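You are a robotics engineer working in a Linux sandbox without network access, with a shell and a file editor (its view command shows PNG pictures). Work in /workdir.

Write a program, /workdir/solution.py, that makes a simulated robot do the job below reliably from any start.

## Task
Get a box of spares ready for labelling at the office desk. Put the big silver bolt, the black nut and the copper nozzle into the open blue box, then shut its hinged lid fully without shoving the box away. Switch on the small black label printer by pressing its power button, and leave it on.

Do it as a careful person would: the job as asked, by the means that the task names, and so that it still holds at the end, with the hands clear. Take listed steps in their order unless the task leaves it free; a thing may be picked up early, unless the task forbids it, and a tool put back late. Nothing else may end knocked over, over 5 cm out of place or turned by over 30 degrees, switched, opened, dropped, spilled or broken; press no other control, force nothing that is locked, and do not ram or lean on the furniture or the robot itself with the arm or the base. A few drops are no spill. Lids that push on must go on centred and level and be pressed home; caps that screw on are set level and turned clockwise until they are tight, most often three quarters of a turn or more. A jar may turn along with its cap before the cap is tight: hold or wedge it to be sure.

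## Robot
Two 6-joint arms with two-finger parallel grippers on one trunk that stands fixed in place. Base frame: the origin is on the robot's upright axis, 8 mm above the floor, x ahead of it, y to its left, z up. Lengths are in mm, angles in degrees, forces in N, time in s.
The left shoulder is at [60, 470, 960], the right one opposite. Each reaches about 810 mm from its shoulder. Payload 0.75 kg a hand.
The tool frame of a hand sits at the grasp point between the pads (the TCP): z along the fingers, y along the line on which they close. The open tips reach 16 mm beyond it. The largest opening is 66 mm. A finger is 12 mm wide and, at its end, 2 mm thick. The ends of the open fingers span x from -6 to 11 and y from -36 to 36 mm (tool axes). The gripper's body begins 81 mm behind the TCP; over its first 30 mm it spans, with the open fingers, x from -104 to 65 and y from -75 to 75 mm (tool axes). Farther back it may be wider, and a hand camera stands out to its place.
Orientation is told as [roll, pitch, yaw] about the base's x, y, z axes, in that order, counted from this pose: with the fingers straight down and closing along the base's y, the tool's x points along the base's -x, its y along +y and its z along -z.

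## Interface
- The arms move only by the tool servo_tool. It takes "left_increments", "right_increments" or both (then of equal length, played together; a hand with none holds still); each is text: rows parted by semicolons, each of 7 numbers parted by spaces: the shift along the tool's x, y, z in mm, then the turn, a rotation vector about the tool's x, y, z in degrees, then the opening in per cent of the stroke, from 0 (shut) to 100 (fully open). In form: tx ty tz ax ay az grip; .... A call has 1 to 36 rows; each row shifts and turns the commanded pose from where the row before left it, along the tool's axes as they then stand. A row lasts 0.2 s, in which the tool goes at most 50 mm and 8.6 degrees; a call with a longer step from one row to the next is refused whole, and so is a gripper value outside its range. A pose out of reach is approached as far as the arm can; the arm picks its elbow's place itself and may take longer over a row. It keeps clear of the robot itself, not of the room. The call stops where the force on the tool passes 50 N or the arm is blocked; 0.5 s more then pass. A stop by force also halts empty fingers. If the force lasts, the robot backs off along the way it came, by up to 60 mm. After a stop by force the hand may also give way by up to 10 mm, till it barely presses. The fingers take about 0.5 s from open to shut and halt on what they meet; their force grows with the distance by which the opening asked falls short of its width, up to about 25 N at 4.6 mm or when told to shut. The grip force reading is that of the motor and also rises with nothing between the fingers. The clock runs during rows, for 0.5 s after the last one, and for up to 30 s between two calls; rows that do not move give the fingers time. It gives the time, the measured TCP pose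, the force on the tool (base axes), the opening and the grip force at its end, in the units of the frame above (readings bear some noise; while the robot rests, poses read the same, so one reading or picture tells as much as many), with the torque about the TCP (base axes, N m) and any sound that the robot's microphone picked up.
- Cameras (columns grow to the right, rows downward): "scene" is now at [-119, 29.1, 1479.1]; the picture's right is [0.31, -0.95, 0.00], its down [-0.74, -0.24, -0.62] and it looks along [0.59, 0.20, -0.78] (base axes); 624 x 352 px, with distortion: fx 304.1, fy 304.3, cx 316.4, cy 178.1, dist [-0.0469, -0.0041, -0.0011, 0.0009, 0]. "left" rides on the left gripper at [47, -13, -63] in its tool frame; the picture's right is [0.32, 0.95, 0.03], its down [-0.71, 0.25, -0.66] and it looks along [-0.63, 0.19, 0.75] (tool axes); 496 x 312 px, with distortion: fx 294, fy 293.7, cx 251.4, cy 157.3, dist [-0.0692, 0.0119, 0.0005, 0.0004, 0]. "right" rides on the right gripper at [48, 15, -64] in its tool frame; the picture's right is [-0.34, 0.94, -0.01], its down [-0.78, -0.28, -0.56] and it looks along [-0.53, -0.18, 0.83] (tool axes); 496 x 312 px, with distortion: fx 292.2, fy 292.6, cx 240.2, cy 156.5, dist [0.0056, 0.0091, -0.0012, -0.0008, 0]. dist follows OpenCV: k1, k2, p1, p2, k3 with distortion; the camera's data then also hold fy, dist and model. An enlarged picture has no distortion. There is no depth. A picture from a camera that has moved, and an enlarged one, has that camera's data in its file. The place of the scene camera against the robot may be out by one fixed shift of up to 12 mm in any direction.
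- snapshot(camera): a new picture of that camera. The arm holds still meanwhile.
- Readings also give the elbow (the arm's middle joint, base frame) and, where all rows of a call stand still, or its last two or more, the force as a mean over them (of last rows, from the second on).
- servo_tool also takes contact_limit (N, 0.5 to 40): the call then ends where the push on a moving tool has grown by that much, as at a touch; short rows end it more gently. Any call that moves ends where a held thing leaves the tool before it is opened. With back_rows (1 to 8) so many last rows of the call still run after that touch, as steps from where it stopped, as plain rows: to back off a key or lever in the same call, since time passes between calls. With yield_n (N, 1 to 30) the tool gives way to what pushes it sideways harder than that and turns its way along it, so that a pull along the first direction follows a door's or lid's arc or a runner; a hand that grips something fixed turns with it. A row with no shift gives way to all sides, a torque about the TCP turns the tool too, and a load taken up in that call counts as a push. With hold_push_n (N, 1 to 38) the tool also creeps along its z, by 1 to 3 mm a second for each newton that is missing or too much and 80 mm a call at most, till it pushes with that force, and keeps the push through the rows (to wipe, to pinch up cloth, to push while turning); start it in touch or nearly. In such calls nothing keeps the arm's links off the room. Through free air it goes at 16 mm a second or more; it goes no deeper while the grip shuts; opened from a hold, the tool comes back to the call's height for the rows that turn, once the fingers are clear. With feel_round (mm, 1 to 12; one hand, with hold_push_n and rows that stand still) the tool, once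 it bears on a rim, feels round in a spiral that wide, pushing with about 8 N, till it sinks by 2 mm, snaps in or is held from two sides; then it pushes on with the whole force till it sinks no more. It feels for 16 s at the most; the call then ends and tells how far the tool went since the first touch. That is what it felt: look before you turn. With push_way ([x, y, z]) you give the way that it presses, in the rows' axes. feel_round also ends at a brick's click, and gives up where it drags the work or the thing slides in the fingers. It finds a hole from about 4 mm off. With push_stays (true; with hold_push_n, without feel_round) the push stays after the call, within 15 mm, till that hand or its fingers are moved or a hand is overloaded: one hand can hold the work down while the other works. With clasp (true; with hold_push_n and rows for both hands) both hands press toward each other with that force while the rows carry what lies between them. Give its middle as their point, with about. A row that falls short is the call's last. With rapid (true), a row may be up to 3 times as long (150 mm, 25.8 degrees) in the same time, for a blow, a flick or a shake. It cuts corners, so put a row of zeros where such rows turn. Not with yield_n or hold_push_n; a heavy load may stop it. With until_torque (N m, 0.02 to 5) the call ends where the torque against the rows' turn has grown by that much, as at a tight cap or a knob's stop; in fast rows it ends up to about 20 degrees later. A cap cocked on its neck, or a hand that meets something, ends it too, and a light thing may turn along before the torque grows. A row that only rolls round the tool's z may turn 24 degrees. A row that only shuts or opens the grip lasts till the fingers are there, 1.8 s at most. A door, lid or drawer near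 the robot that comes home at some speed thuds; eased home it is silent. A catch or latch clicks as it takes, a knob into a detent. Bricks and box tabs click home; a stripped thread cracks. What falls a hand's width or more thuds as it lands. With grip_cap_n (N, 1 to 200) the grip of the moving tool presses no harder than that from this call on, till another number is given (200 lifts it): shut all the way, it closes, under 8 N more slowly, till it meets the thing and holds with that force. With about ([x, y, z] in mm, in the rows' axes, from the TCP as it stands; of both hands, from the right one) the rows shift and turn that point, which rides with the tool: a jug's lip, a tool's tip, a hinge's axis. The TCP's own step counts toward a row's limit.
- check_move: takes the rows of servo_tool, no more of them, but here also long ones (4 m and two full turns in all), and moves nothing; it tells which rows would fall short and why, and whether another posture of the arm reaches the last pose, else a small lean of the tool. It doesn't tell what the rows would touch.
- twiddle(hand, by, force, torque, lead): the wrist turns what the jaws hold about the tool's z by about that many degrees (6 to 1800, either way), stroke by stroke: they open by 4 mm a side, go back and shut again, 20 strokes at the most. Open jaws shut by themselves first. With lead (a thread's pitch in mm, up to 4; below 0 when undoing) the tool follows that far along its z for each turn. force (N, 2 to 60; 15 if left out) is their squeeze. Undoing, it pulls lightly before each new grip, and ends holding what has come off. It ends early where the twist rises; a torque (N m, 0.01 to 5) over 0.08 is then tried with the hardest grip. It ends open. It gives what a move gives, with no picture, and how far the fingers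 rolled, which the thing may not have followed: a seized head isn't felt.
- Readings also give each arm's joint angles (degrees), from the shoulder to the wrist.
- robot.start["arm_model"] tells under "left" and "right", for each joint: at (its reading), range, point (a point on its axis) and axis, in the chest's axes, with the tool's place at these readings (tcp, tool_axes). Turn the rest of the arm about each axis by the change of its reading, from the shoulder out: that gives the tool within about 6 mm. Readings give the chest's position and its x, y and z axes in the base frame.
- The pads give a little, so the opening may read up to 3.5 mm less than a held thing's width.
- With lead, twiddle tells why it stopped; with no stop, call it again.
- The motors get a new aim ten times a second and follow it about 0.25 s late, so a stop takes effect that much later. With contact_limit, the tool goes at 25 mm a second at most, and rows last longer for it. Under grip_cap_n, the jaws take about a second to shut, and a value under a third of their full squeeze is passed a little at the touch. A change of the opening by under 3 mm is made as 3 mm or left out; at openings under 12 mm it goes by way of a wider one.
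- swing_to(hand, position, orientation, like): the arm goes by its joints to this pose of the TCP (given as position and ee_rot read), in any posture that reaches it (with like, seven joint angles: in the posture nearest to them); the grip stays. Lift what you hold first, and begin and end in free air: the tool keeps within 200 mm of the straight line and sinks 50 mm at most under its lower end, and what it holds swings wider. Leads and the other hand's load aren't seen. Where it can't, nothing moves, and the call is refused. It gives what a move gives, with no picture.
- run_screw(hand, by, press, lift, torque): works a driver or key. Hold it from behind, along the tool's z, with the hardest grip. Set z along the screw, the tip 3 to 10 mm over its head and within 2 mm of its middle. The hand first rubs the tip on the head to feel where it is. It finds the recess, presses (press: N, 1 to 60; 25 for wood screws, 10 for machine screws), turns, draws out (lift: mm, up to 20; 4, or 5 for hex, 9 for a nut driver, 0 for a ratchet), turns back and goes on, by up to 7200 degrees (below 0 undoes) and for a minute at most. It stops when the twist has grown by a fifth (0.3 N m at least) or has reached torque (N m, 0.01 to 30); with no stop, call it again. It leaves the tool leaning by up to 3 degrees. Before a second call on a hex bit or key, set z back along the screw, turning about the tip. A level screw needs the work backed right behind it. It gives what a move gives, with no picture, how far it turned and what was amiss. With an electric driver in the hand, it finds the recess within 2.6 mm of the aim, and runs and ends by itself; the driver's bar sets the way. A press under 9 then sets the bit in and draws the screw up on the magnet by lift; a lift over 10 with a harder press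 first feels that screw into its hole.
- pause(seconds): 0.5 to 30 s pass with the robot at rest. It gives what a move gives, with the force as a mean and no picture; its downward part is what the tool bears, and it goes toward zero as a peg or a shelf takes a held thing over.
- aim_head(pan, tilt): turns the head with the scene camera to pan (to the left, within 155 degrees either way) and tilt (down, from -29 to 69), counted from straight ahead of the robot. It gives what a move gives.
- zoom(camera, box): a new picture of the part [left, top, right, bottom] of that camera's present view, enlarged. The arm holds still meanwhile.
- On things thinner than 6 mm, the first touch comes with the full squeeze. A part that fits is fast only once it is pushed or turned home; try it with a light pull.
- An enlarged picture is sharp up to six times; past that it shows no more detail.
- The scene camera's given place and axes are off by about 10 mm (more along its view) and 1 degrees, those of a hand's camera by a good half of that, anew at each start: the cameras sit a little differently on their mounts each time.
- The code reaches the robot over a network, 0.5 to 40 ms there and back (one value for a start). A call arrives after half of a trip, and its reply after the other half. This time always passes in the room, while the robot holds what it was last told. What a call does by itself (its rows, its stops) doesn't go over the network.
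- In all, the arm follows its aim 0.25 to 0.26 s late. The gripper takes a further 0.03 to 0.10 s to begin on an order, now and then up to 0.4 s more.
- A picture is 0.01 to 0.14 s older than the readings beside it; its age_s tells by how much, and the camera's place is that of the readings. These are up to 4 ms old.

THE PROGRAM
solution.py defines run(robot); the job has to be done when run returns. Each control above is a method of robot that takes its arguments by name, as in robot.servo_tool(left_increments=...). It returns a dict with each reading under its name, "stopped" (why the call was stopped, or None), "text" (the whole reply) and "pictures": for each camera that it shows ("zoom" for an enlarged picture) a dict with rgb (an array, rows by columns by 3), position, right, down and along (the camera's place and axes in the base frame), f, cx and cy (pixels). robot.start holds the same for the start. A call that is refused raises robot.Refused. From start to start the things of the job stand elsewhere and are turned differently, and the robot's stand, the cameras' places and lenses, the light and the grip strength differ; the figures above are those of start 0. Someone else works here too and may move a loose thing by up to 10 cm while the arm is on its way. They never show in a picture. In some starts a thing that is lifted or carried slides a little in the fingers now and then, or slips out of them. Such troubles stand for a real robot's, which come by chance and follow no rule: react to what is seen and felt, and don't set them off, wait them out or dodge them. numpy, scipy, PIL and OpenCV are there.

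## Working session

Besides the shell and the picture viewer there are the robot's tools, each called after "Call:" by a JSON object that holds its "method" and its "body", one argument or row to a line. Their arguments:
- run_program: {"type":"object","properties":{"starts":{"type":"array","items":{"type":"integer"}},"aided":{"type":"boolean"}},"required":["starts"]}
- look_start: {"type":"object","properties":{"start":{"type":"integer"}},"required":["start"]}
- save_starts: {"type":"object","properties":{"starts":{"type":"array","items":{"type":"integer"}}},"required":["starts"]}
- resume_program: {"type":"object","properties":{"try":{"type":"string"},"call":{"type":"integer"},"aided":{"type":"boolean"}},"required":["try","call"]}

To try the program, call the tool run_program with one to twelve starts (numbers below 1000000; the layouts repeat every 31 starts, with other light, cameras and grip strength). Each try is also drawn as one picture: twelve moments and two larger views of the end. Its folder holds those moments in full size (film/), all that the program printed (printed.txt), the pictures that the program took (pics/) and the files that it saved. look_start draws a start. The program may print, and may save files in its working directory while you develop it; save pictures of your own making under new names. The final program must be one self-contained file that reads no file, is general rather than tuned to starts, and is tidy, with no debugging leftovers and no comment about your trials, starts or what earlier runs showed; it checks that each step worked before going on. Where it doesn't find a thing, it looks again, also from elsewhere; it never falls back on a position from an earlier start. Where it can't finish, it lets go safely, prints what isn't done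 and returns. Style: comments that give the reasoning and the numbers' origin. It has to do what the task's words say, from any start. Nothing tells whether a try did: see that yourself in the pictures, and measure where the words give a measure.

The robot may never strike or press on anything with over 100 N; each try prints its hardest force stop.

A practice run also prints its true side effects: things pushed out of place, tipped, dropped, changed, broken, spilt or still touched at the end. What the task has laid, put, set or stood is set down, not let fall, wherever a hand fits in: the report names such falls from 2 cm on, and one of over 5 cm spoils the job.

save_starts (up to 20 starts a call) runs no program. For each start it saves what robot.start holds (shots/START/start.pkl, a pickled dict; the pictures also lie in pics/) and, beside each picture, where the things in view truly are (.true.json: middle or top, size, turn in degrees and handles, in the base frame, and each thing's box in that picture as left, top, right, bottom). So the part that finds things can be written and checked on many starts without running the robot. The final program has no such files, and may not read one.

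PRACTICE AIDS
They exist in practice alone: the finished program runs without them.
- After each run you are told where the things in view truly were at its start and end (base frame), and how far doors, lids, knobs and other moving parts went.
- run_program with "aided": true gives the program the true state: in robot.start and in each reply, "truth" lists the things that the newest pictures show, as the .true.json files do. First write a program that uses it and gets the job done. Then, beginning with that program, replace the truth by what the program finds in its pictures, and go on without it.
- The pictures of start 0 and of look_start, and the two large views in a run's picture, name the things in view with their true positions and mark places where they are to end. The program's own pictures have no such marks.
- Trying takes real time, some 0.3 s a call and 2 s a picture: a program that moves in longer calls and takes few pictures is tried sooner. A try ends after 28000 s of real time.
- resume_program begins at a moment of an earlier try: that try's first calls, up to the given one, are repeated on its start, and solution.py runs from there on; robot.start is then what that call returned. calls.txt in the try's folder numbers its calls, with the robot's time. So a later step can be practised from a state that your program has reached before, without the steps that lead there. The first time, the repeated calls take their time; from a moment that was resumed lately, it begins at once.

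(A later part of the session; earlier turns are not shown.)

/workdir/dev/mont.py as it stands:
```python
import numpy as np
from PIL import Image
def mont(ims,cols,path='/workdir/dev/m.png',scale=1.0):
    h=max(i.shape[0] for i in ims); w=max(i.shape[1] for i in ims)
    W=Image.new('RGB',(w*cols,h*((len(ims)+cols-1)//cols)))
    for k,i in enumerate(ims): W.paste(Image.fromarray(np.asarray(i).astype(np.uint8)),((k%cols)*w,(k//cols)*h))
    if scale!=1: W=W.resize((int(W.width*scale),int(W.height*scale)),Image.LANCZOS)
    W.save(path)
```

```bash
cd /workdir; cat src/e_world.py
```

```text
# ---------------------------------------------------------------------------- what is where

class Thing:
    """A thing of the job, as last sighted."""

    def __init__(self, world, name, shapes):
        self.world, self.name, self.shapes, self.shape = world, name, shapes, shapes[0]
        self.size_unknowns = world.add(np.ones(2), self.shape.size_spread)
        self.place_unknowns = self.sighting = None

    @property
    def found(self):
        return self.place_unknowns is not None

    @property
    def place(self):
        return self.world.values[self.place_unknowns]

    @property
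    def size(self):
        return self.world.values[self.size_unknowns]

    @property
    def origin(self):
        return self.place[:3] + self.world.desk * UP

    @property
    def axes(self):
        return turn(2, self.place[YAW])

    def suppose(self, shape, place):
        """Note where the hand has put it, until a picture tells better."""
        self.shape, self.place_unknowns = shape, self.world.add(place, np.full(5, 30.0))

    def corners(self):
        return np.vstack(self.shape.solids(self.size, self.place[LID])) @ self.axes.T + self.origin

    def blocks(self, lid=None):
        own = self.shape.blocks(self.size, self.place[LID] if lid is None else lid)
        return moved_blocks(own, self.axes, self.origin)


class World:
    """The least-squares estimate of all unknowns from all sightings so far."""

    def __init__(self):
        self.values, self.guesses, self.spreads = np.zeros((3, 0))
        self.covariance = np.zeros((0, 0))
        self.sightings, self.ties = [], []
        self.finger_sightings = dict.fromkeys(HANDS, 0)
        self.desk_unknown = self.add([750.0], [25.0])  # an office desk's usual height
        self.mounts = {hand: self.add(np.zeros(6), [4, 4, 8, 0.6, 0.6, 0.6]) for hand in HANDS}
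        # Joint offsets grow toward the wrist; the last two are sags in degrees per N m.
        self.arm_terms = {hand: self.add([0, 0, 0, 0, 0, 0, 0.04, 0.06],
                                         [0.9, 0.9, 0.9, 2.2, 2.2, 2.5, 0.05, 0.1]) for hand in HANDS}
        self.turn_head()
        self.box = Thing(self, "box", [Box()])
        self.printer = Thing(self, "printer", [Printer()])
        self.parts = [Thing(self, "bolt", [Bolt(False)]), Thing(self, "nut", [Nut(True), Nut(False)]), Thing(self, "nozzle", [Nozzle(True), Nozzle(False)])]
        self.things = [self.box, self.printer] + self.parts
        self.fingers = Thing(self, "fingers", [Fingers()])

    def add(self, guesses, spreads):
        """Make new unknowns; gives their indices."""
        first = len(self.values)
        self.values, self.guesses = np.r_[self.values, guesses], np.r_[self.guesses, guesses]
        self.spreads = np.r_[self.spreads, spreads]
        self.covariance = block_diag(self.covariance, np.diag(np.square(spreads)))
        return np.arange(first, len(self.values))

    def turn_head(self):
        self.mounts["scene"] = self.add(np.zeros(6), [12, 12, 16, 0.9, 0.9, 0.9])

    @property
    def desk(self):
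        return self.values[self.desk_unknown[0]]

    def joint_errors(self, hand, joints):
        return arm_errors(self.values[self.arm_terms[hand]], joints)

    def camera(self, view):
        return view.pose(self.values[view.unknowns])

    def admit(self, view):
        """Give a view its unknowns. Play in the wrist shakes a hand's camera anew each time."""
        shake = self.add(np.zeros(6), np.repeat([0.5, 0.15] if view.camera in HANDS else [0.1, 0.02], 3))
        view.unknowns = np.r_[self.mounts[view.camera], shake, self.arm_terms.get(view.camera, shake[:0])]

    def _fingers(self, view, opening):
        return self.sighting(view, self.fingers, self.fingers.shape, [0, 0, 0, 0, opening], np.full(5, 0.3))

    def fit_fingers(self, view, opening):
        """The outline of the open fingers tells how the camera sits on its hand."""
        known = self.finger_sightings[view.camera]
        if opening > FULL_OPENING - 3 and known < 3:
            sighting = self._fingers(view, opening).fit([], 2 if known else 12)
            if sighting.match > 0.8:
                self.accept(self.fingers, sighting)
                self.finger_sightings[view.camera] += 1

    def mask_fingers(self, view, opening):
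        for outline in self._fingers(view, opening).outlines():
            paint(view.unhidden, outline, 0)
        view.unhidden = cv2.erode(view.unhidden, np.ones((11, 11)))

    def blocks(self, but=()):
        return [one for thing in self.things if thing.found and thing not in but for one in thing.blocks()]

    def in_tray(self, point):
        if not self.box.found:
            return False
        x, y, _ = np.abs((point - self.box.origin) @ self.box.axes) / self.box.size[0]
        return x < Box.HALF_LENGTH and y < Box.HALF_WIDTH

    def sighting(self, view, thing, shape, place, spread):
        """A sighting to be fitted, of a thing that is thought to be at `place`."""
        shared = np.r_[thing.size_unknowns, self.desk_unknown, view.unknowns]
        covariance = block_diag(np.diag(np.square(np.r_[spread, 0.3])), self.covariance[np.ix_(shared, shared)])
        return Sighting(view, shape, np.r_[place, 0, self.values[shared]], covariance)

    def accept(self, thing, sighting):
        """Take a sighting in. It has a place of its own, tied to the last unless the thing moved."""
        own = self.add(sighting.guess[:6], np.diag(sighting.precision)[:6] ** -0.5)
        unknowns = np.r_[own, thing.size_unknowns, self.desk_unknown, sighting.view.unknowns]
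        self.values[unknowns] = sighting.values
        self.sightings.append((sighting, unknowns))
        thing.sighting = sighting
        last, same_way_up = thing.place_unknowns, thing.shape is sighting.shape
        thing.place_unknowns, thing.shape = own[PLACE], sighting.shape
        self.solve()
        if last is not None and same_way_up and thing is not self.fingers:
            self._tie(last, own[PLACE], sighting.shape)

    def _tie(self, last, new, shape):
        step = np.zeros((5, len(self.values)))
        step[range(5), new], step[range(5), last] = 1, -1
        change = step @ self.values
        whole_turns = np.zeros(5)
        whole_turns[YAW] = np.round(change[YAW] / shape.period) * shape.period
        change -= whole_turns
        slack = np.array([0.4, 0.4, 0.4, 60 / shape.span, 0.3]) * (4 if isinstance(shape, Bolt) else 1)
        if change @ np.linalg.solve(step @ self.covariance @ step.T + np.diag(slack ** 2), change) < 30:
            self.ties.append((last, new, whole_turns, slack))
            self.solve()

    def solve(self):
        for _ in range(6):
            normal = np.diag(self.spreads ** -2.0)
            pull = normal @ (self.guesses - self.values)
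            for sighting, unknowns in self.sightings:
                misses, slopes = sighting.linearised(self.values[unknowns])
                # Sound sightings leave 5 to 20 here; one at odds with the rest counts less.
                weights = sighting.weights * min(40 / (sighting.weights @ misses ** 2), 1)
                normal[np.ix_(unknowns, unknowns)] += slopes.T * weights @ slopes
                pull[unknowns] -= slopes.T @ (weights * misses)
            for last, new, whole_turns, slack in self.ties:
                change = self.values[new] - self.values[last] - whole_turns
                weights = slack ** -2.0
                both = np.r_[last, new]
                normal[np.ix_(both, both)] += np.kron([[1, -1], [-1, 1]], np.diag(weights))
                pull[both] += np.r_[weights * change, -weights * change]
            self.covariance = np.linalg.inv(normal)
            step = self.covariance @ pull
            self.values = self.values + step
            if step @ pull < 0.5:
                break


class Search:
    """Looks for a thing, lying one way up, in one picture."""
    JOGS = np.array([(0.14, 0, 0), (0, 0.05, -5), (0, 0.06, 0)])  # spans along x and y, degrees

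    def __init__(self, world, view, thing, shape, about):
        self.world, self.view, self.thing, self.shape = world, view, thing, shape
        self.screens = view.screens + world.blocks(but=[thing])
        self.silhouettes = Silhouettes(view, *world.camera(view), shape, about, self.screens)

    def fitted(self, x, y, yaw, lid):
        boxed = isinstance(self.shape, Part) and self.world.in_tray(np.array([x, y, 0]))
        sighting = self.world.sighting(self.view, self.thing, self.shape, [x, y, Box.FLOOR * boxed, yaw, lid],
                                       [100, 100, 1.5 if boxed else 0.4, 30, 10])
        sighting.fit(self.screens, 0.04 * self.shape.span + 1)
        sighting.colour = self.silhouettes.colour_score(sighting.outlines())
        return sighting

    def jogged(self, sighting, along, across, twist):
        """The better of a sighting and a new fit from a little aside."""
        yaw, lid = sighting.values[[YAW, LID]]
        x, y, _ = sighting.values[:3] + turn(2, yaw) @ [along, across, 0] * self.shape.span
        return max(sighting, self.fitted(x, y, yaw + twist, lid), key=lambda one: one.merit)

    def polished(self, sighting):
        """A middling fit may cling to a facet or a shadow: jog it while that helps."""
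        for _ in range(3):
            before = sighting.merit
            for jog in np.r_[self.JOGS, -self.JOGS]:
                if 0.4 < sighting.match < 0.87:
                    sighting = self.jogged(sighting, *jog)
            if sighting.merit < before + 0.03:
                break
        return sighting

    def candidates(self, allowed, lid):
        solids = self.shape.solids(self.thing.size, lid)[:self.shape.joined]
        found = [self.fitted(*start, lid) for start in self.silhouettes.search(solids, allowed)]
        found.sort(key=lambda sighting: -sighting.merit)
        return [self.polished(self.jogged(sighting, 0, 0, 180)) for sighting in found[:2]] + found[2:]


def candidates(world, view, thing, about, within):
    """Whatever looks like the thing within some distance of a spot on the desk, best first."""
    lids = [thing.place[LID]] if thing.found else [105.0, 70.0] if thing is world.box else [0.0]
    found = [sighting for shape in thing.shapes for lid in lids
             for sighting in Search(world, view, thing, shape, about).candidates(
                 lambda spots: length((spots - about)[..., :2]) < within, lid)]

    def rank(sighting):
        unturned = thing.found and abs(wrap(sighting.values[YAW] - thing.place[YAW])) < 30
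        return sighting.merit + (0.06 + 0.04 * unturned) * (sighting.shape is thing.shape)

    return sorted(found, key=rank, reverse=True)


def confirm(world, view, thing):
    """Take in a thing if the picture shows it where it was. Gives the sighting in any case."""
    search = Search(world, view, thing, thing.shape, thing.origin)
    sighting = search.polished(search.fitted(*thing.place[[X, Y, YAW, LID]]))
    if sighting.convinces(expected=length((sighting.values[:3] - thing.place[:3])[:2]) < 6):
        world.accept(thing, sighting)
    return sighting


def discover(world, view, thing, about, within):
    """Take in a thing if the picture shows it near a spot. Tells whether it does."""
    for sighting in candidates(world, view, thing, about, within)[:3]:
        if sighting.convinces(expected=False):
            world.accept(thing, sighting)
            return True
    return False
```

```bash
cd /workdir; cat src/f_arm.py src/g_room.py
```

```text
# ---------------------------------------------------------------------------- moving an arm

class Arm:
    """Drives one arm along paths of true joint angles, allowing for its errors and its lag."""

    def __init__(self, robot, world, hand):
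        self.robot, self.world, self.hand = robot, world, hand
        self.reply = robot.start
        self.heading = np.ones(6)
        self.trim = {1: np.zeros(6), -1: np.zeros(6)}  # lag beyond the model, learnt on the way
        self.opening = FULL_OPENING
        self.command = forward(hand, self.readings)[:2]
        self.command_known = False
        self.sounds = []

    @property
    def readings(self):
        return np.delete(np.array(self.reply[self.hand + "_joint angles"], float), 2)

    @property
    def joints(self):
        return self.readings + self.world.joint_errors(self.hand, self.readings)

    @property
    def pose(self):
        return forward(self.hand, self.joints)[:2]

    @property
    def width(self):
        return self.reply[self.hand + "_grip_width"]

    @property
    def force(self):
        return np.array(self.reply[self.hand + "_contact_force"], float)

    def heard(self, word):
        return any(word in sound for sound in self.sounds)

    def _play(self, rows, **options):
        """Send rows of six numbers, 36 to a call. Tells whether all of them ran."""
        grip = 100 * min(self.opening / FULL_OPENING, 1)
        for first in range(0, len(rows), 36):
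            text = ";".join(" ".join(f"{value:.3f}" for value in (*row, grip))
                            for row in rows[first:first + 36])
            self.reply = self.robot.servo_tool(**{self.hand + "_increments": text}, **options)
            if self.reply.get("heard"):
                self.sounds.append(str(self.reply["heard"]))
            if self.reply["stopped"]:
                # A stop puts the command back to about where the tool is.
                self.command = forward(self.hand, self.readings)[:2]
                self.command_known = False
                return False
        return True

    def _lead(self, readings):
        """The command that brings the motors to these readings, with the present heading."""
        trim = np.where(self.heading > 0, self.trim[1], self.trim[-1])
        return forward(self.hand, readings + motor_lag(readings, self.heading) + trim)[:2]

    def _rows_to(self, tcp, axes):
        """Rows that take the command to a pose, within the 50 mm and 8.6 degrees of a row."""
        from_tcp, from_axes = self.command
        swing = Rotation.from_matrix(from_axes.T @ axes).as_rotvec(degrees=True)
        count = int(max(length(tcp - from_tcp) / 45, length(swing) / 8.3)) + 1
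        self.command = tcp, axes
        return [np.r_[(tcp - from_tcp) @ from_axes @ rotation(swing * k / count), swing] / count
                for k in range(count)]

    def anchor(self):
        """In free air, make the command known again: swing_to sets it outright."""
        if self.command_known:
            return
        tcp, axes = self._lead(self.readings)
        angles = Rotation.from_matrix(axes @ tool_axes(0.0)).as_euler("xyz", degrees=True)
        try:
            self.reply = self.robot.swing_to(hand=self.hand, position=tcp.tolist(),
                                             orientation=angles.tolist(),
                                             like=np.insert(self.readings, 2, 0).tolist())
        except self.robot.Refused:
            return
        if not self.reply["stopped"]:
            self.command, self.command_known = (tcp, axes), True

    def follow(self, path, **options):
        """Pass through postures, one a row. Tells whether the arm got through unstopped."""
        rows, last = [], self.readings
        for joints in path:
            readings = joints - self.world.joint_errors(self.hand, joints)
            moved = np.abs(readings - last) > 0.1  # the readings' own step
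            self.heading = np.where(moved, np.sign(readings - last), self.heading)
            last = np.where(moved, readings, last)
            rows += self._rows_to(*self._lead(readings))
        return self._play(rows, **options)

    def settle(self, joints, within=1.5):
        """After a move through free air, learn what lag is left and take it out."""
        for _ in range(3):
            if length(forward(self.hand, joints)[0] - self.pose[0]) < within:
                break
            for sense, trim in self.trim.items():
                trim += np.where(self.heading == sense, 0.8 * (joints - self.joints), 0)
                np.clip(trim, -1.2, 1.2, out=trim)
            if not self.follow([joints]):
                return False
        return True

    def line(self, tcp, axes=None, step=8.0, **options):
        """Move the TCP straight to a place, by `step` a row, turning evenly to the axes."""
        from_tcp, from_axes = self.pose
        swing = np.zeros(3) if axes is None else Rotation.from_matrix(
            from_axes.T @ axes).as_rotvec(degrees=True)
        count = int(max(length(tcp - from_tcp) / step, length(swing) / 4)) + 1
        path = [self.joints]
        for share in np.arange(1, count + 1) / count:
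            joints = inverse(self.hand, from_tcp + (tcp - from_tcp) * share,
                             from_axes @ rotation(swing * share), near=path[-1])
            if np.isnan(joints).any():
                break
            path.append(joints)
        return self.follow(path[1:], **options) and len(path) > count

    def grip(self, opening):
        self.opening = opening
        self._play([np.zeros(6)] * 2)

    def rest(self):
        """Stand still for a moment, since a picture is up to 0.14 s older than its readings."""
        self._play([np.zeros(6)])


# ---------------------------------------------------------------------------- keeping clear

# The plate that bears the arms and their feet on it, as the head camera shows them; its mast.
ROBOT_BLOCKS = [block((-255, -607, 775), (181, 607, 838)),
                block((-140, 370, 830), (162, 570, 860)), block((-140, -570, 830), (162, -370, 860)),
                block((-10, 400, 830), (130, 540, 985)), block((-10, -540, 830), (130, -400, 985))]
MAST = block((-260, -70, 830), (-80, 70, 1550))


def finger_balls(opening, side):
    """Balls (x, y, z, radius) that fill one finger, a wedge that widens by 1 in 3 from its end."""
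    balls = []
    for back in (1, 6, 12, 19, 27, 37, 49, 63, 76):
        half_width = 5.5 + 0.33 * min(back, 63) - 0.5 * max(back - 63, 0)
        half_thick = 1.2 + 0.175 * min(back, 63)
        across = (-1, 0, 1) if back < 45 else (-1, 1)
        balls += [(TIP[0] + k * (half_width - half_thick), side * (opening / 2 + half_thick),
                   TIP[2] - back, 1.15 * half_thick) for k in across]
    return np.array(balls)


def body_balls(hand):
    """Balls that fill the rail, hand camera, motor, the bracket on the far side, and the wrist."""
    aside = 15 * SENSE[hand]
    rail = [(x, y, -83, 20) for x in (-9, 9) for y in (-60, -30, 0, 30, 60)]
    return np.array(rail + [(56, aside, -72, 18), (35, aside, -82, 11), (-6, 0, -115, 33),
                            (-55, 0, -125, 18), (-84, -9, -114, 27), (-84, 9, -114, 27),
                            (0, 0, -160, 38), (0, 0, -200, 40)], float)


def arm_balls(hand, joints, in_tool):
    """Middles (..., n, 3) and radii of the balls `in_tool` and then of the arm's links."""
    tcp, axes, elbow = forward(hand, joints)
    wrist = tcp - axes[..., 2] * WRIST_TO_TCP
    links = [wrist + (elbow - wrist) * share for share in (0.16, 0.32, 0.5, 0.68, 0.84, 1)]
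    middles = tcp[..., None, :] + in_tool[:, :3] @ np.swapaxes(axes, -1, -2)
    return (np.concatenate([middles, np.stack(links, axis=-2)], axis=-2),
            np.r_[in_tool[:, 3], np.full(len(links), 38.0)])


def arm_blocks(hand, joints):
    """Blocks round the upper arm, the forearm, the gripper's body and the fingers."""
    tcp, axes, elbow = forward(hand, joints)
    wrist = tcp - axes[:, 2] * WRIST_TO_TCP
    upper = turn(2, SENSE[hand] * joints[0]) @ turn(1, joints[1])
    crank = SHOULDER[hand] + upper[:, 2] * ((elbow - SHOULDER[hand]) @ upper[:, 2])
    links = [((a + b) / 2, np.c_[unit(b - a), upper[:, 1], np.cross(unit(b - a), upper[:, 1])],
              np.array([length(b - a) / 2 + 32, half, half]))
             for a, b, half in ((SHOULDER[hand], crank, 24), (crank, elbow, 38), (elbow, wrist, 36))]
    gripper = [block((-35, -35, -235), (35, 35, -95)), block((-112, -38, -145), (0, 38, -87)),
               block((-30, -80, -103), (30, 80, -60)), block((0, -32, -92), (74, 32, -54)),
               block((-18, -52, -60), (18, 52, 16))]
    return links + moved_blocks(gripper, axes, tcp)


def distance_to(blocks, points):
    """Distance of each point to the nearest block; below zero inside one."""
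    flat = points.reshape(-1, 3).astype(np.float32)
    nearest = np.full(len(flat), 1e4, np.float32)
    for middle, axes, half in blocks:
        x, y, z = np.abs(np.float32(axes.T) @ (flat - np.float32(middle)).T) - np.float32(half)[:, None]
        outside = np.sqrt(np.maximum(x, 0) ** 2 + np.maximum(y, 0) ** 2 + np.maximum(z, 0) ** 2)
        nearest = np.minimum(nearest, outside + np.minimum(np.maximum(np.maximum(x, y), z), 0))
    return nearest.reshape(points.shape[:-1])


class Room:
    """The free space for one hand with a given opening and load.

    Walls are not looked for. Instead the hand keeps within FENCE of the lines from its shoulder
    to the things, which stand on the near half of a desk that is some 750 mm deep.
    """
    FENCE = 370.0

    def __init__(self, hand, blocks, desk, sites, opening, load=None, floor=-np.inf, fingers=(-1, 1)):
        self.hand, self.blocks = hand, blocks + ROBOT_BLOCKS + [MAST]
        self.spokes = (np.reshape(sites, (-1, 3)) - SHOULDER[hand])[:, :2]
        low = [finger_balls(opening, side) for side in fingers] + ([] if load is None else [load])
        self.in_tool = np.vstack(low + [body_balls(hand)])
        self.low_count = sum(map(len, low))
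        # Fingers and load may go down to `floor`; all else stays over what lies flat on the desk.
        self.floors = floor, max(floor, desk + 8)

    def clearance(self, joints, more_blocks=()):
        middles, radii = arm_balls(self.hand, joints, self.in_tool)
        floors = np.where(np.arange(len(radii)) < self.low_count, *self.floors)
        gaps = np.minimum(distance_to(self.blocks + list(more_blocks), middles), middles[..., 2] - floors) - radii
        if len(self.spokes):
            out = (middles[..., ::6, None, :] - SHOULDER[self.hand])[..., :2]
            along = np.clip((out * self.spokes).sum(-1) / length(self.spokes) ** 2, 0, 1)
            stray = length(out - along[..., None] * self.spokes).min(-1)
            gaps[..., ::6] = np.minimum(gaps[..., ::6], np.maximum(self.FENCE - stray, 480 - length(out[..., 0, :])) - 50)
        return gaps.min(-1)

    def _marks(self, joints):
        """Three far-apart points of the hand, whose travel measures a move."""
        marks = np.array([(0, 0, 16, 0), (-90, 60, -100, 0), (-90, -60, -100, 0)], float)
        return arm_balls(self.hand, joints, marks)[0][..., :3, :]

    def stride(self, start, goal, step, max_turn=6.0):
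        """Postures from start to goal, so close that no part of the hand goes over `step` each."""
        fine = np.linspace(start, goal, 9)
        way = length(np.diff(self._marks(fine), axis=0)).max(-1).sum()
        count = int(max(way / step, np.abs(goal - start).max() / max_turn)) + 1
        return np.linspace(start, goal, count + 1)

    def route(self, start, goal, rng, climb_cost=0.0):
        """Postures between which the joints can move straight, or None. A lazy random road map."""
        ends = np.array([start, goal])
        end_marks, end_room = self._marks(ends), self.clearance(ends)

        def free(joints, margin):
            # The ends may be tighter than the margin; the need grows with the way from them.
            away = length(self._marks(joints)[:, None] - end_marks).max(-1)
            need = np.minimum(end_room - 2 + 0.1 * np.maximum(away - 30, 0), margin).min(-1)
            return self.clearance(joints) >= need

        for count, margin in ((120, 18), (300, 14), (500, 8)):
            shares = np.clip(rng.uniform(-0.5, 1.5, (count, 1)), 0, 1)
            spread = rng.normal(size=(count, 6)) * [12, 12, 16, 14, 18, 25] - [0, 8, 0, 0, -8, 0]
            nodes = start + (goal - start) * shares + spread * rng.uniform(0.2, 1.8, (count, 1))
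            nodes = nodes[np.isfinite(strain(nodes))]
            nodes = np.vstack([ends, nodes[free(nodes, margin)]])
            marks = self._marks(nodes)
            height = np.maximum(marks[:, 0, 2] - end_marks[:, 0, 2].max(), 0)
            cost = (length(marks[:, None] - marks).mean(-1) + length(nodes[:, None] - nodes) + 20
                    + climb_cost * (height[:, None] + height))
            checked = set()
            for _ in range(2 * count):
                total, before = dijkstra(cost, indices=0, return_predecessors=True)
                if not np.isfinite(total[1]):
                    break
                chain = [1]
                while chain[-1]:
                    chain.append(before[chain[-1]])
                for a, b in zip(chain, chain[1:]):
                    if (a, b) not in checked and not free(self.stride(nodes[a], nodes[b], 10), margin).all():
                        cost[a, b] = cost[b, a] = np.inf
                        break
                    checked.add((a, b))
                else:
                    return nodes[chain[::-1]]
        return None


def tightness(clearance, least=3.0, ample=16.0):
    """Cost of a clearance: none when ample, rising as it shrinks, inf under the least."""
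    return np.where(clearance >= least, 0.25 * np.maximum(ample - clearance, 0) ** 2, np.inf)


def cheapest(costs, further_costs, ceiling=np.inf):
    """Index and total of the best candidate. The dear further costs are reckoned only as needed."""
    order = np.argsort(costs)
    order = order[np.isfinite(costs[order])]
    best = None
    for first in range(0, len(order), 200):
        batch = order[first:first + 200]
        if costs[batch[0]] >= ceiling:
            break
        totals = np.nan_to_num(costs[batch] + further_costs(batch), nan=np.inf, posinf=np.inf)
        if totals.min() < ceiling:
            best, ceiling = batch[totals.argmin()], totals.min()
    return best, ceiling
```

```bash
cd /workdir; cat src/h_plans.py; cat dev/common.py dev/t_plan.py
```

```text
# ---------------------------------------------------------------------------- choosing moves
#
# Each plan lays out a grid of tool poses and takes the cheapest. The costs are in rough points:
# ten stand for a marked drawback, such as an arm near full stretch or a gap under 10 mm.

Plan = types.SimpleNamespace
APPROACH = 55.0  # the straight last stretch to a grip or a release; it clears a 45 mm rim


class Planner:
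    def __init__(self, world, arms):
        self.world, self.arms = world, arms

    def other_arms(self, hand):
        return [one for other, arm in self.arms.items() if other != hand for one in arm_blocks(other, arm.joints)]

    def room(self, hand, opening, but=(), more=(), **options):
        sites = [thing.origin for thing in self.world.things if thing.found]
        return Room(hand, self.world.blocks(but) + list(more), self.world.desk, sites, opening, **options)

    def effort(self, hand, joints):
        """Cost of getting to postures from the present one."""
        return 0.04 * length(joints - self.arms[hand].joints)

    def park(self, hand, eye, spots, weights):
        """A high, folded posture that hides least of the spots from the head's camera."""
        options = np.array([(waist, *fold) for waist in range(-165, 31, 15)
                            for fold in ((-35, 105, 0, 100, 0), (-12, 95, 0, 95, 0))], float)
        hidden = [weights @ blocked(arm_blocks(hand, joints), eye, spots) / weights.sum() for joints in options]
        # An arm that points ahead or inward would be in the other arm's way.
        return options[np.argmin(100 * np.array(hidden) + 0.03 * np.abs(options[:, 0] + 90))]

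    def view(self, hand, sample, points, distances, but=(), facing=UP, wish=None, floor=25.0):
        """A posture from which the hand's camera sees the points, best from the side `facing`."""
        mount, axes = sample.mounted(self.world.values[sample.unknowns])
        middle = (points.min(0) + points.max(0)) / 2
        yaw, pitch, lean, distance = grid(range(0, 360, 15), range(-75, 76, 15), range(-45, 46, 15), distances)
        tools = tool_axes(yaw, pitch, lean)
        sight = tools @ unit(axes[:, 2] - 0.12 * axes[:, 1])  # the fingers leave most room there
        eyes = middle - sight * distance[:, None]
        joints = inverse(hand, eyes - tools @ mount, tools)
        slant = np.degrees(np.arccos(np.clip(-sight @ facing, -1, 1)))
        costs = (strain(joints) + 0.02 * np.maximum(slant - 30, 0) ** 2 + 15 * np.log(distance / distances[0])
                 + (self.effort(hand, joints) if wish is None else wish(joints)))
        room = self.room(hand, FULL_OPENING, floor=self.world.desk + floor)
        screens = self.world.blocks(but) + ROBOT_BLOCKS
        points = points[np.linspace(0, len(points) - 1, min(len(points), 24)).astype(int)]

        def further_costs(batch):
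            pixels = sample.project(points, eyes[batch], tools[batch] @ axes)[0]
            seen = (sample.in_sight(pixels, 12) & ~blocked(screens, eyes[batch, None], points)).mean(-1)
            return np.where(seen > 0.3, 70 * (1 - seen), np.inf) + tightness(room.clearance(joints[batch]), 14, 22)

        best, cost = cheapest(np.where(slant < 70, costs, np.inf), further_costs)
        return None if best is None else Plan(hand=hand, joints=joints[best], cost=cost)

    def _grips(self, hand, part):
        """All ways to close on a part: TCPs, tool axes, costs, and which ways hold it alike."""
        shape, size = part.shape, part.size
        if shape.standing and isinstance(shape, Nozzle):
            # It is too tall to stand under the shut lid, so it is taken aslant, to be laid down.
            pitches, leans = np.r_[-80:-24:8, 32:81:8], [0]
        else:
            pitches, leans = np.r_[-60:61:12], [0] if isinstance(shape, Nut) else [-24, -12, 0, 12, 24]
        yaw, pitch, lean = grid(shape.closing_yaws(), pitches, leans)
        tools = tool_axes(yaw + part.place[YAW], pitch, lean)
        balance = part.origin + part.axes @ (shape.middle(size) + shape.posture[:, 2] * shape.grip_at * size[0])
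        # The tips pass the part's middle by 8 mm, or as far as they can while 3 mm off the desk.
        tips = balance + 8 * tools[..., 2]
        lowest = tips[:, 2] - np.abs(tools[:, 2, :2]) @ [TIP_HALF_WIDTH, self.opening(part) / 2]
        short = np.maximum(part.origin[2] + 3 - lowest, 0)
        costs = 0.3 * np.abs(lean) + short + 0.004 * np.maximum(np.abs(pitch) - np.abs(pitches).min(), 0) ** 2
        kinds = list(zip(pitch, lean, yaw * (not shape.standing)))
        return tips + short[:, None] * UP - tools @ TIP, tools, costs, kinds

    @staticmethod
    def opening(part):
        return part.shape.width * part.size[0] + 20

    def _straight(self, hand, room, tcp, tools, way):
        """Postures at the far end of a straight approach, and the cost of the whole stretch."""
        end = inverse(hand, tcp, tools)
        stretch = inverse(hand, tcp + np.multiply.outer(np.linspace(0, APPROACH, 4), way), tools, near=end)
        costs = tightness(room.clearance(end))
        open_end = np.isfinite(costs)
        costs[open_end] = tightness(room.clearance(stretch[:, open_end]).min(0))
        return stretch[-1], costs + 0.5 * strain(stretch).max(0)

    def transfer(self, hand, part, ceiling=np.inf, staging=None):
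        """The best way to grip a part and to set it down, in the box or else at a staging spot."""
        tcps, tools, costs, kinds = self._grips(hand, part)
        joints = inverse(hand, tcps, tools)
        ways = unit(0.5 * UP - tools[..., 2])
        hovers, stretch_costs = self._straight(hand, self.room(hand, self.opening(part), but=[part]), tcps, tools, ways)
        costs = np.nan_to_num(costs + strain(joints) + stretch_costs + 0.5 * self.effort(hand, joints), nan=np.inf, posinf=np.inf)
        best, tried = None, set()
        for index in np.argsort(costs):
            if costs[index] >= ceiling:
                break
            if kinds[index] in tried:
                continue
            tried.add(kinds[index])
            grip = Plan(hand=hand, part=part, tcp=tcps[index], axes=tools[index], way=ways[index], hover=hovers[index],
                        held_axes=tools[index].T @ part.axes @ part.shape.posture,
                        held_middle=(part.origin + part.shape.middle(part.size) - tcps[index]) @ tools[index])
            balls = part.shape.balls * [1, 1, part.size[1], 1] * part.size[0]
            grip.load = np.c_[balls[:, :3] @ grip.held_axes.T + grip.held_middle, balls[:, 3]]
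            grip.release = self.release(grip, ceiling - costs[index], staging)
            if grip.release:
                best = grip
                best.cost = costs[index] + grip.release.cost
                ceiling = best.cost - 2  # smaller gains are not worth the search
        return best

    def release(self, grip, ceiling=np.inf, staging=None):
        """The best pose at which the held part touches down, all but lying flat."""
        hand, part, box = grip.hand, grip.part, self.world.box
        rest = next(shape for shape in part.shapes if shape.standing == isinstance(shape, Nut))
        opening = self.opening(part) - 8
        tools = tool_axes(*grid(range(0, 360, 15), range(-64, 65, 8), range(-45, 46, 15)))
        held = np.vstack(part.shape.own_solids(part.size)) @ grip.held_axes.T + grip.held_middle
        tips = TIP + np.array([(x * TIP_HALF_WIDTH, y * opening / 2, 0) for x in (-1, 1) for y in (-1, 1)])
        height = np.maximum(-(tools[:, 2] @ held.T).min(-1), 1.5 - (tools[:, 2] @ tips.T).min(-1))
        drop = height + tools[:, 2] @ grip.held_middle - rest.middle(part.size)[2]
        if staging is None:
            x, y = grid([-66, -40, 0, 40, 66], [-32, -16, 0, 16, 32])
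            spots = np.c_[x, y, np.full(len(x), Box.FLOOR)] * box.size[0] @ box.axes.T + box.origin
            # Laying the nozzle down takes the tray's whole length, so the others keep to its sides.
            spot_costs = 0.15 * (32 - np.abs(y)) * (not isinstance(rest, Nozzle))
        else:
            spots, spot_costs = staging
        turns, places = (index.astype(int) for index in grid(np.flatnonzero(drop < 14), range(len(spots))))
        tools, drop = tools[turns], drop[turns]
        tcps = spots[places] - tools @ grip.held_middle * [1, 1, 0] + height[turns, None] * UP
        joints = inverse(hand, tcps, tools)
        ways = unit(2 * UP - tools[..., 2])
        room = self.room(hand, opening, but=[part], load=grip.load)
        costs = 0.1 * drop ** 2 + spot_costs[places] + strain(joints) + 0.02 * length(joints - grip.hover)
        best, cost = cheapest(costs, lambda batch: self._straight(hand, room, tcps[batch], tools[batch], ways[batch])[1], ceiling)
        if best is None:
            return None
        own = tools[best] @ grip.held_axes
        place = np.r_[spots[places[best]] - self.world.desk * UP, bearing(own[:, 0] if rest.standing else -own[:, 2]), 0]
        return Plan(tcp=tcps[best], axes=tools[best], way=ways[best], opening=opening, cost=cost, drop=drop[best],
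                    hover=inverse(hand, tcps[best] + APPROACH * ways[best], tools[best], near=joints[best]),
                    shape=rest, place=place)

    def lid_sweep(self, hand):
        """Postures in which the open hand straddles the lid's edge, and one pad draws it over.

        The pad follows the edge's arc, so it does not rub on it; rubbing would drag the box along.
        """
        box = self.world.box
        angles = np.linspace(box.place[LID] + 6, LID_FALLS, 12)
        yaw, pitch, lean, x, share = grid(range(0, 360, 15), range(-75, 76, 15), range(-60, 61, 12), range(-72, 73, 24), (0, 0.6))
        lids = box.axes @ turn(0, -angles)[:, None]
        tools = box.axes @ turn(0, (angles[0] - angles)[:, None] * share) @ tool_axes(yaw, pitch, lean)
        edge = np.c_[x, np.full(len(x), 5 - Box.LID_WIDTH), np.full(len(x), Box.LID_DEPTH - 2)]
        edges = box.origin + (box.axes @ Box.HINGE + (lids @ edge[..., None])[..., 0]) * box.size[0]
        forth = -(lids @ unit(np.array([0, Box.LID_DEPTH, Box.LID_WIDTH])))
        side = -np.sign((tools[0, ..., 1] * forth[0]).sum(-1))  # of the finger behind the lid
        pad = TIP + np.c_[0 * side, side * FULL_OPENING / 2, np.full(len(x), -16.0)]
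        squareness = (-side[:, None] * tools[..., 1] * forth).sum(-1).min(0)
        keep = np.flatnonzero((squareness > 0.4) & ((tools[..., 2] * lids[..., 1]).sum(-1).min(0) > 0.15))
        tools, side = tools[:, keep], side[keep]
        tcps = edges[:, keep] - (tools @ pad[keep, :, None])[..., 0]
        # It comes in along the lid's plane and leaves upward.
        tcps = np.concatenate([tcps[:1] - 40 * lids[0, ..., 1], tcps, tcps[-1:] + 40 * UP])
        tools = np.concatenate([tools[:1], tools, tools[-1:]])
        joints = inverse(hand, tcps, tools, near=inverse(hand, tcps[6], tools[6]))
        costs = (strain(joints).max(0) + 60 * (1 - squareness[keep]) + 0.05 * np.abs(x[keep])
                 + 0.5 * np.abs(np.diff(joints, axis=0)).max((0, 2)) + 0.5 * self.effort(hand, joints[0]))
        rooms = {sign: self.room(hand, FULL_OPENING, but=[box], fingers=[-sign]) for sign in (-1, 1)}

        def further_costs(batch):
            gaps = np.zeros(len(batch))
            for sign, room in rooms.items():
                these = side[batch] == sign
                gaps[these] = np.min([room.clearance(joints[step, batch[these]], box.blocks(angle)) for step, angle in
                                      ((0, box.place[LID]), (1, box.place[LID]), (4, angles[3]), (8, angles[7]), (12, angles[11]), (13, angles[11]))], axis=0)
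            return tightness(gaps, 4, 14)

        best, cost = cheapest(costs, further_costs)
        return None if best is None else Plan(hand=hand, path=joints[:, best], cost=cost, info=(squareness[keep][best], *(a[keep][best] for a in (yaw, pitch, lean, x, share))))

    def poke(self, hand, spots, push, steepest, wish=0.0):
        """A pose in which the shut fingertips touch one of the spots, to press along `push`."""
        yaw, pitch, lean, spot = grid(range(0, 360, 15), range(-90, 91, 10), range(-60, 61, 15), range(len(spots)))
        tools = tool_axes(yaw, pitch, lean)
        slant = np.degrees(np.arccos(np.clip(tools[..., 2] @ push, -1, 1)))
        # Aslant, a corner of the tips touches first.
        corner = TIP + np.clip(4 * push @ tools, -1, 1) * [TIP_HALF_WIDTH - 1, 1.5, 0]
        tcps = spots[spot.astype(int)] - (tools @ corner[..., None])[..., 0]
        joints = inverse(hand, tcps, tools)
        costs = (np.where(slant < steepest, 0.006 * slant ** 2, np.inf) + strain(joints) + 1.5 * spot
                 + 0.5 * self.effort(hand, joints))
        whole, body = self.room(hand, 0.0), self.room(hand, 0.0, fingers=())

        def hover(batch):
            return inverse(hand, tcps[batch] - 25 * push, tools[batch], near=joints[batch])

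        best, cost = cheapest(costs, lambda batch: 0.5 * strain(hover(batch)) + tightness(whole.clearance(hover(batch)), 8, 16)
                              + tightness(body.clearance(joints[batch]), 12, 24))
        if best is None:
            return None
        return Plan(hand=hand, tcp=tcps[best], axes=tools[best], joints=joints[best], hover=hover(best), cost=cost, slant=slant[best])

    def lid_press(self, hand):
        """Over the latch, as near to the front as the lid's top is flat."""
        box = self.world.box
        spots = [(x, 19 - Box.HALF_WIDTH, Box.HINGE[2] + Box.LID_DEPTH) for x in (0, -30, 30, -60, 60)]
        return self.poke(hand, np.array(spots) * box.size[0] @ box.axes.T + box.origin, -UP, 62)

    def button_press(self, hand):
        printer = self.world.printer
        return self.poke(hand, (printer.origin + printer.axes @ Printer.BUTTON * printer.size[0])[None], printer.axes[:, 1], 68)


LID_FALLS = 42.0  # hinge friction holds the lid down to about 50 degrees; below, it falls shut


import glob,pickle,sys,numpy as np
np.set_printoptions(precision=2,suppress=True,linewidth=190)
_src=''.join(open(f).read() for f in sorted(glob.glob('/workdir/src/[a-y]_*.py')))
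open('/tmp/sol_cat.py','w').write(_src)
exec(compile(_src,'/tmp/sol_cat.py','exec'))
from mont import mont
RUNS=sorted(glob.glob('/workdir/runs/01[234]_start*/d.pkl'))
def load(f): return pickle.load(open(f,'rb'))
NAMES={'box':'lunch box','printer':'label printer','bolt':'hex bolt','nut':'hex nut','nozzle':'gas nozzle'}
def draw(view,sightings,up=1,values=None):
    im=cv2.resize(view.rgb.clip(0,255).astype(np.uint8),None,fx=up,fy=up,interpolation=cv2.INTER_CUBIC)
    for s in sightings:
        if not hasattr(s,'weights') or len(s.weights)!=len(s.points): continue
        px=s.edges+s.normals*s.misses(s.values)[:,None]
        for p,w in zip(px,s.weights/max(s.weights.max(),1e-9)):
            x,y=((p+.5)*up).astype(int); im[max(y-0,0):y+2,max(x-0,0):x+2]=(0,255,0) if w>0.1 else (255,0,255)
    return im
import os; os.environ['OMP_NUM_THREADS']=os.environ['OPENBLAS_NUM_THREADS']='1'
from common import *
import json,time
from multiprocessing import Pool
def truth(s):
    T={}
    for k in [s]+[int(d) for d in os.listdir('/workdir/shots') if int(d)%31==s]:
        for c in ['scene','left','right']:
            for t in json.load(open(f'/workdir/shots/{k}/pics/000_{c}.true.json'))['things']: T.setdefault(t['name'],t)
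    for f in RUNS:
        if int(f[23:26])%31==s:
            for n,t in load(f)['T'].items(): T.setdefault(n,t)
    if 'label printer' not in T and 'label printer power button' in T:
        b=T['label printer power button']; yaw=bearing(np.array(b['axis']))-90
        T['label printer']=dict(yaw=yaw,centre=np.array(b['centre'])-turn(2,yaw)@[35.2,-87,0])
    return T
def mk(s):
    T=truth(s); w=World(); w.values[w.desk_unknown]=T['lunch box']['foot_top_z'][0]
    for th in w.things:
        t=T.get(NAMES[th.name])
        if t: th.suppose(th.shape,[*t['centre'][:2],0,t['yaw']+30*(th.name=='nut')+180*(th.name=='bolt'),105*(th is w.box)])
    w.values[w.box.size_unknowns[0]]=T['lunch box']['size'][0]/210
    return w,Planner(w,{h:Plan(joints=np.array([0,-10,100,0,90,0.])) for h in HANDS})
def job(s):
    w,P=mk(s); out='%2d '%s
    for part in w.parts:
        if not part.found: out+=part.name+' ? | '; continue
        t0=time.process_time(); best=None
        for h in sorted(HANDS,key=lambda h:length(SHOULDER[h]-w.box.origin)): best=P.transfer(h,part,best.cost if best else np.inf) or best
        if best:
            r=best.release; out+='%s %s c%.0f(%.0f) t%.0f/%.0f d%.0f'%(part.name[:3],best.hand[0],best.cost,r.cost,np.degrees(np.arccos(-best.axes[2,2])),np.degrees(np.arccos(-r.axes[2,2])),r.drop); part.suppose(r.shape,r.place)
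        else: out+=part.name+' NONE'; part.place_unknowns=None
        out+=' %.0fs| '%(time.process_time()-t0)
    def pick(f): return min(filter(None,map(f,HANDS)),key=lambda p:p.cost,default=None)
    t0=time.process_time()
    p=pick(P.lid_sweep); out+='lid '+('%s c%.0f q%.2f %.0f,%.0f,%.0f,%.0f,%.1f'%(p.hand[0],p.cost,*p.info) if p else 'NONE')
    w.values[w.box.place_unknowns[LID]]=2
    p=pick(P.lid_press); out+='| prs '+('%s c%.0f %.0f'%(p.hand[0],p.cost,p.slant) if p else 'NONE')
    if w.printer.found: p=pick(P.button_press); out+='| btn '+('%s c%.0f %.0f'%(p.hand[0],p.cost,p.slant) if p else 'NONE')
    return out+' %.0fs'%(time.process_time()-t0)
if __name__=='__main__':
    with Pool(2) as p: print('\n'.join(p.map(job,[int(a) for a in sys.argv[1:]] or range(31),1)))
```

```bash
cd /workdir; cat dev/collect.py; cat dev/t_acc.py dev/gfit.py; ls runs
```

```text
import pickle, time
class W0:
    def joint_errors(self,h,q): return np.zeros(6)
def run(robot):
    rng=np.random.default_rng(int(robot.start['pictures']['left']['f']*10))
    T={}; D={'start':{k:v for k,v in robot.start.items()},'views':[]}
    def note(r):
        for t in r.get('truth',[]): T[t['name']]=t
    note(robot.start)
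    arms={h:Arm(robot,W0(),h) for h in HANDS}
    def zoom(cam,box,tag):
        r=robot.zoom(camera=cam,box=[int(b) for b in box]); note(r); p=r['pictures']['zoom']
        D['views'].append(dict(cam=cam,tag=tag,pic=p,q={h:arms[h].readings for h in HANDS},w={h:arms[h].width for h in HANDS},T=dict(T))); return p
    desk=T['lunch box']['foot_top_z'][0]
    def blocks(skip=None):
        out=[]
        for n,t in T.items():
            if n==skip or n not in('hex bolt','hex nut','gas nozzle','lunch box','label printer','stack of paper'): continue
            R=turn(2,t['yaw']); out.append((np.array(t['centre']),R,np.array(t['size'])/2))
            if n=='lunch box':
                L,W,H=t['size']; A=R@turn(0,-105); out.append((np.array(t['centre'])+R@[0,W/2+2,H/2]+A@[0,-W/2-4,10],A,np.array([L/2,W/2+5,14])))
        return out
    def travel(h,q,floor):
        a=arms[h]; a.anchor(); room=Room(h,blocks(),desk,66,floor=floor); t0=time.process_time()
        rt=room.route(a.joints,q,rng)
        if rt is None: print('no route'); return False
        path=[]
        for x,y in zip(rt,rt[1:]): path+=list(room.stride(x,y,35)[1:])+[y]
        ok=a.follow(path); e=forward(h,q)[0]-a.pose[0]; a.settle(q); 
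        print(h[0],len(rt),'%.1fs'%(time.process_time()-t0),e.round(1),(forward(h,q)[0]-a.pose[0]).round(1),a.reply['stopped'],file=open('log.txt','a')); return ok
    PARK=np.array([-100,-35,105,0,100,0.])
    for h in HANDS: travel(h,PARK,desk+230)
    c=np.array(T['lunch box']['centre'])-robot.start['pictures']['scene']['position']
    robot.aim_head(pan=float(bearing(c))-6,tilt=float(np.degrees(np.arctan2(-c[2],length(c[:2]))))+2)
    p=zoom('scene',[0,0,624,352],'full')
    def zat(X,half,tag):
        d=np.array(X)-p['position']; z=d@p['along']; u=p['cx']+p['f']*d@p['right']/z; v=p['cy']+p['f']*d@p['down']/z; hh=max(30,half*p['f']/z); w=hh*624/352
        try: zoom('scene',[max(0,u-w),max(0,v-hh),min(624,u+w),min(352,v+hh)],tag)
        except robot.Refused as e: print(e)
    zat(p['position']+p['along']*1000,300,'over')
    for n,half in(('lunch box',190),('label printer',160),('hex bolt',80),('hex nut',80),('gas nozzle',80)):
        if n in T: zat(np.array(T[n]['centre'])+UP*(50 if n=='lunch box' else 0),half,n)
    def view(h,X,dists,tag,floor,extra,skip,low=45):
        a=arms[h]; c=robot.start['pictures'][h]; tcp,ax=forward(h,np.delete(robot.start[h+'_joint angles'],2))[:2]
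        cp=(c['position']-tcp)@ax; sweet=unit((c['along']-0.15*c['down'])@ax)
        yaw,pitch,lean,dist=grid(np.arange(0,360,15),np.arange(-60,61,15),(-30,-15,0,15,30),dists)
        R=tool_axes(yaw,pitch,lean); d=R@sweet; P=X-d*dist[:,None]-R@cp; q=inverse(h,P,R)
        cost=strain(q)+np.where(-d[:,2]>np.sin(np.radians(low)),0,np.inf)+np.nan_to_num(extra(q,R,d))
        room=Room(h,blocks(),desk,66,floor=floor)
        def more(i):
            pts=X-d[i,None]*dist[i,None,None]*np.linspace(.1,1,12)[:,None]
            return tightness(room.clearance(q[i]),18,25)+np.where(distance_to(blocks(skip)+ROBOT_BLOCKS,pts).min(-1)>10,0,30)
        i,_=cheapest(cost,more)
        if i is None: print('no view',tag); return
        if travel(h,q[i],min(floor,a.pose[0][2]-20)): zoom(h,[0,0,496,312],tag)
    near=lambda X: min(HANDS,key=lambda h:length(np.array(X)-SHOULDER[h]))
    X=np.array(T['lunch box']['centre'])+UP*30; h=near(X)
    for q6,q4,ds in((-70,-25,(380,)),(0,25,(330,)),(0,-15,(450,)),(70,25,(380,))):
        view(h,X,ds,'calib',desk+150,lambda q,R,d:0.3*abs(q[:,5]-q6)+0.3*abs(q[:,3]-q4),'lunch box',35)
    for n in('hex bolt','hex nut','gas nozzle'):
        if n in T:
            view(h,np.array(T[n]['centre']),(150,170),n,desk+20,lambda q,R,d:rng.uniform(0,30,len(q))+40*(1+R[:,2,2]),n,25)
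    if 'label printer' in T:
        t=T['label printer']; A=turn(2,t['yaw']); X=np.array(t['centre'])+A@[20,-86,10]
        if near(X)!=h: travel(h,PARK,desk+20); h=near(X)
        for ds in((300,),(170,)):
            view(h,X,ds,'label printer',desk+40,lambda q,R,d:rng.uniform(0,10,len(q))+100*(1-d@unit(A[:,1]-0.55*UP)),'label printer',5)
    D['T']=T
    pickle.dump(D,open('d.pkl','wb'))
from gfit import *
from multiprocessing import Pool
def job(f):
    wt,tv=calibrated(f); D=load(f); w=World(); out=f[23:26]+' '; t0=time.process_time(); errs=[]; nc=0
    byname={NAMES[t.name]:t for t in w.things}; byname['calib']=w.box
    for v,vt in zip(D['views'][2:],tv):
        if v['tag']=='calib':
            nc+=1
            if nc in SKIP: continue
        view=mkview(w,v); th=byname[v['tag']]; nt=len(w.ties)
        ok=th.found and confirm(w,view,th) is th.sighting
        if not ok: ok=discover(w,view,th,th.origin if th.found else view.cast(view.size/2,*w.camera(view),w.desk),150); out+='*'
        out+=v['cam'][0]+th.name[:3]+('' if ok else '!FAIL')+('' if len(w.ties)>nt or v['cam']=='scene' else '!untied')
        if v['cam']!='scene':
            for o in w.things:
                if ok and o is not th and o.found: confirm(w,view,o)
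            if v['tag']!='calib' and th.found:
                h=v['cam']; tt=wt.things[w.things.index(th)]
                # drive the tool by the estimate to the thing; where does it truly get to?
                loc=Printer.BUTTON if th is w.printer else UP*10
                q=view.readings; a=forward(h,q+w.joint_errors(h,q))[1]; qq=inverse(h,th.origin+th.axes@loc*th.size[0],a,q); r=qq-w.joint_errors(h,qq)
                e=forward(h,r+wt.joint_errors(h,r))[0]-tt.origin-tt.axes@loc*tt.size[0]; out+=str(e.round(1)); errs.append(e)
        out+=' '
    return out+'desk%+.1f %.0fs'%(w.desk-wt.desk,time.process_time()-t0),errs
SKIP=[int(a) for a in sys.argv[1:]]
with Pool(2) as p: R=p.map(job,RUNS)
for r in R: print(r[0].replace('  ',' ').replace('[ ','['))
print(np.nanmedian(np.abs(sum((r[1] for r in R),[])),0))
import os; os.environ['OMP_NUM_THREADS']=os.environ['OPENBLAS_NUM_THREADS']='1'
from common import *
import time,json
cv2.setNumThreads(1)
def mkview(w,v):
    h=v['cam']
    view=View(h,v['pic'],v['q'].get(h)); w.admit(view)
    view.screens=ROBOT_BLOCKS+[b for o in HANDS if o!=h for b in arm_blocks(o,v['q'][o]+w.joint_errors(o,v['q'][o]))]
    if h in HANDS: w.see_fingers(view,v['w'][h])
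    return view
def truth_world(D):
    w=World(); T=D['T']
    i=w.desk_unknown; w.values[i]=w.guesses[i]=T['lunch box']['foot_top_z'][0]; w.spreads[i]=.3
    for th in w.things:
        t=T.get(NAMES[th.name])
        if not t: continue
        th.place_unknowns=th.true=w.add([*t['centre'][:2],0,t['yaw']+30*(th.name=='nut')+180*(th.name=='bolt'),105 if th.name=='box' else 0],[.3,.3,.1,.3,.3])
        s=t['size']; sz={'box':(s[0]/210,1),'printer':(1,1),'bolt':(s[0]/93,1),'nut':((s[0]/33+s[1]/28.6)/2,1),'nozzle':(s[0]/22,s[2]/60/(s[0]/22))}[th.name]
        i=th.size_unknowns; w.values[i]=w.guesses[i]=sz; w.spreads[i]={'nozzle':(.013,.015),'nut':(.008,.001),'bolt':(.003,.001)}.get(th.name,(.0015,.001))
    w.solve(); return w
def calibrated(f,pics=None):
    D=load(f); w=truth_world(D); first=set(); views=[]
    for v in D['views'][2:]+D['views'][1:2]:
        view=mkview(w,v); got=[]; views.append(view); view.tag=v['tag']
        for th in (w.things if v['tag']!='label printer' else [w.printer,w.box]+w.parts):
            if not th.found: continue
            th.place_unknowns=th.true; place=th.place; screens=view.screens+w.blocks(but=[th])
            if v['cam'] not in first or (th is w.box and v['tag']=='calib') or (th is w.printer and v['tag']=='label printer' and v['cam']!='scene'):
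                c=candidates(w,view,th,th.origin,200)
                c=[s for s in c if abs(wrap(s.values[YAW]-place[YAW]))<15]
                if not c: break
                s=max(c,key=lambda s:s.match)
                if s.match<.45: break
            else: s=w.sighting(view,th,th.shape,place,[1.5,1.5,.3,2,1]).fit(screens,3)
            if s.seen>.45 and s.match>.7:
                first.add(v['cam']); n=len(w.ties); th.place_unknowns=None; w.accept(th,s); got.append(s); s.name=th.name
                wt=np.zeros(5); wt[YAW]=np.round((th.place[YAW]-place[YAW])/th.shape.period)*th.shape.period
                w.ties.append((th.true,th.place_unknowns,wt,np.array([.1,.1,.1,.1,.1]))); w.solve(); th.place_unknowns=th.true
        view.got=got
    for s,u in w.sightings: s.values=w.values[u]
    return w,views
002_start1
004_start0
005_start20
006_start12
006_start20
006_start4
007_start28
008_start25
009_start25
010_start3
012_start124
012_start125
013_start126
013_start128
013_start129
013_start132
013_start133
013_start134
013_start136
013_start139
013_start141
013_start146
013_start147
013_start148
```

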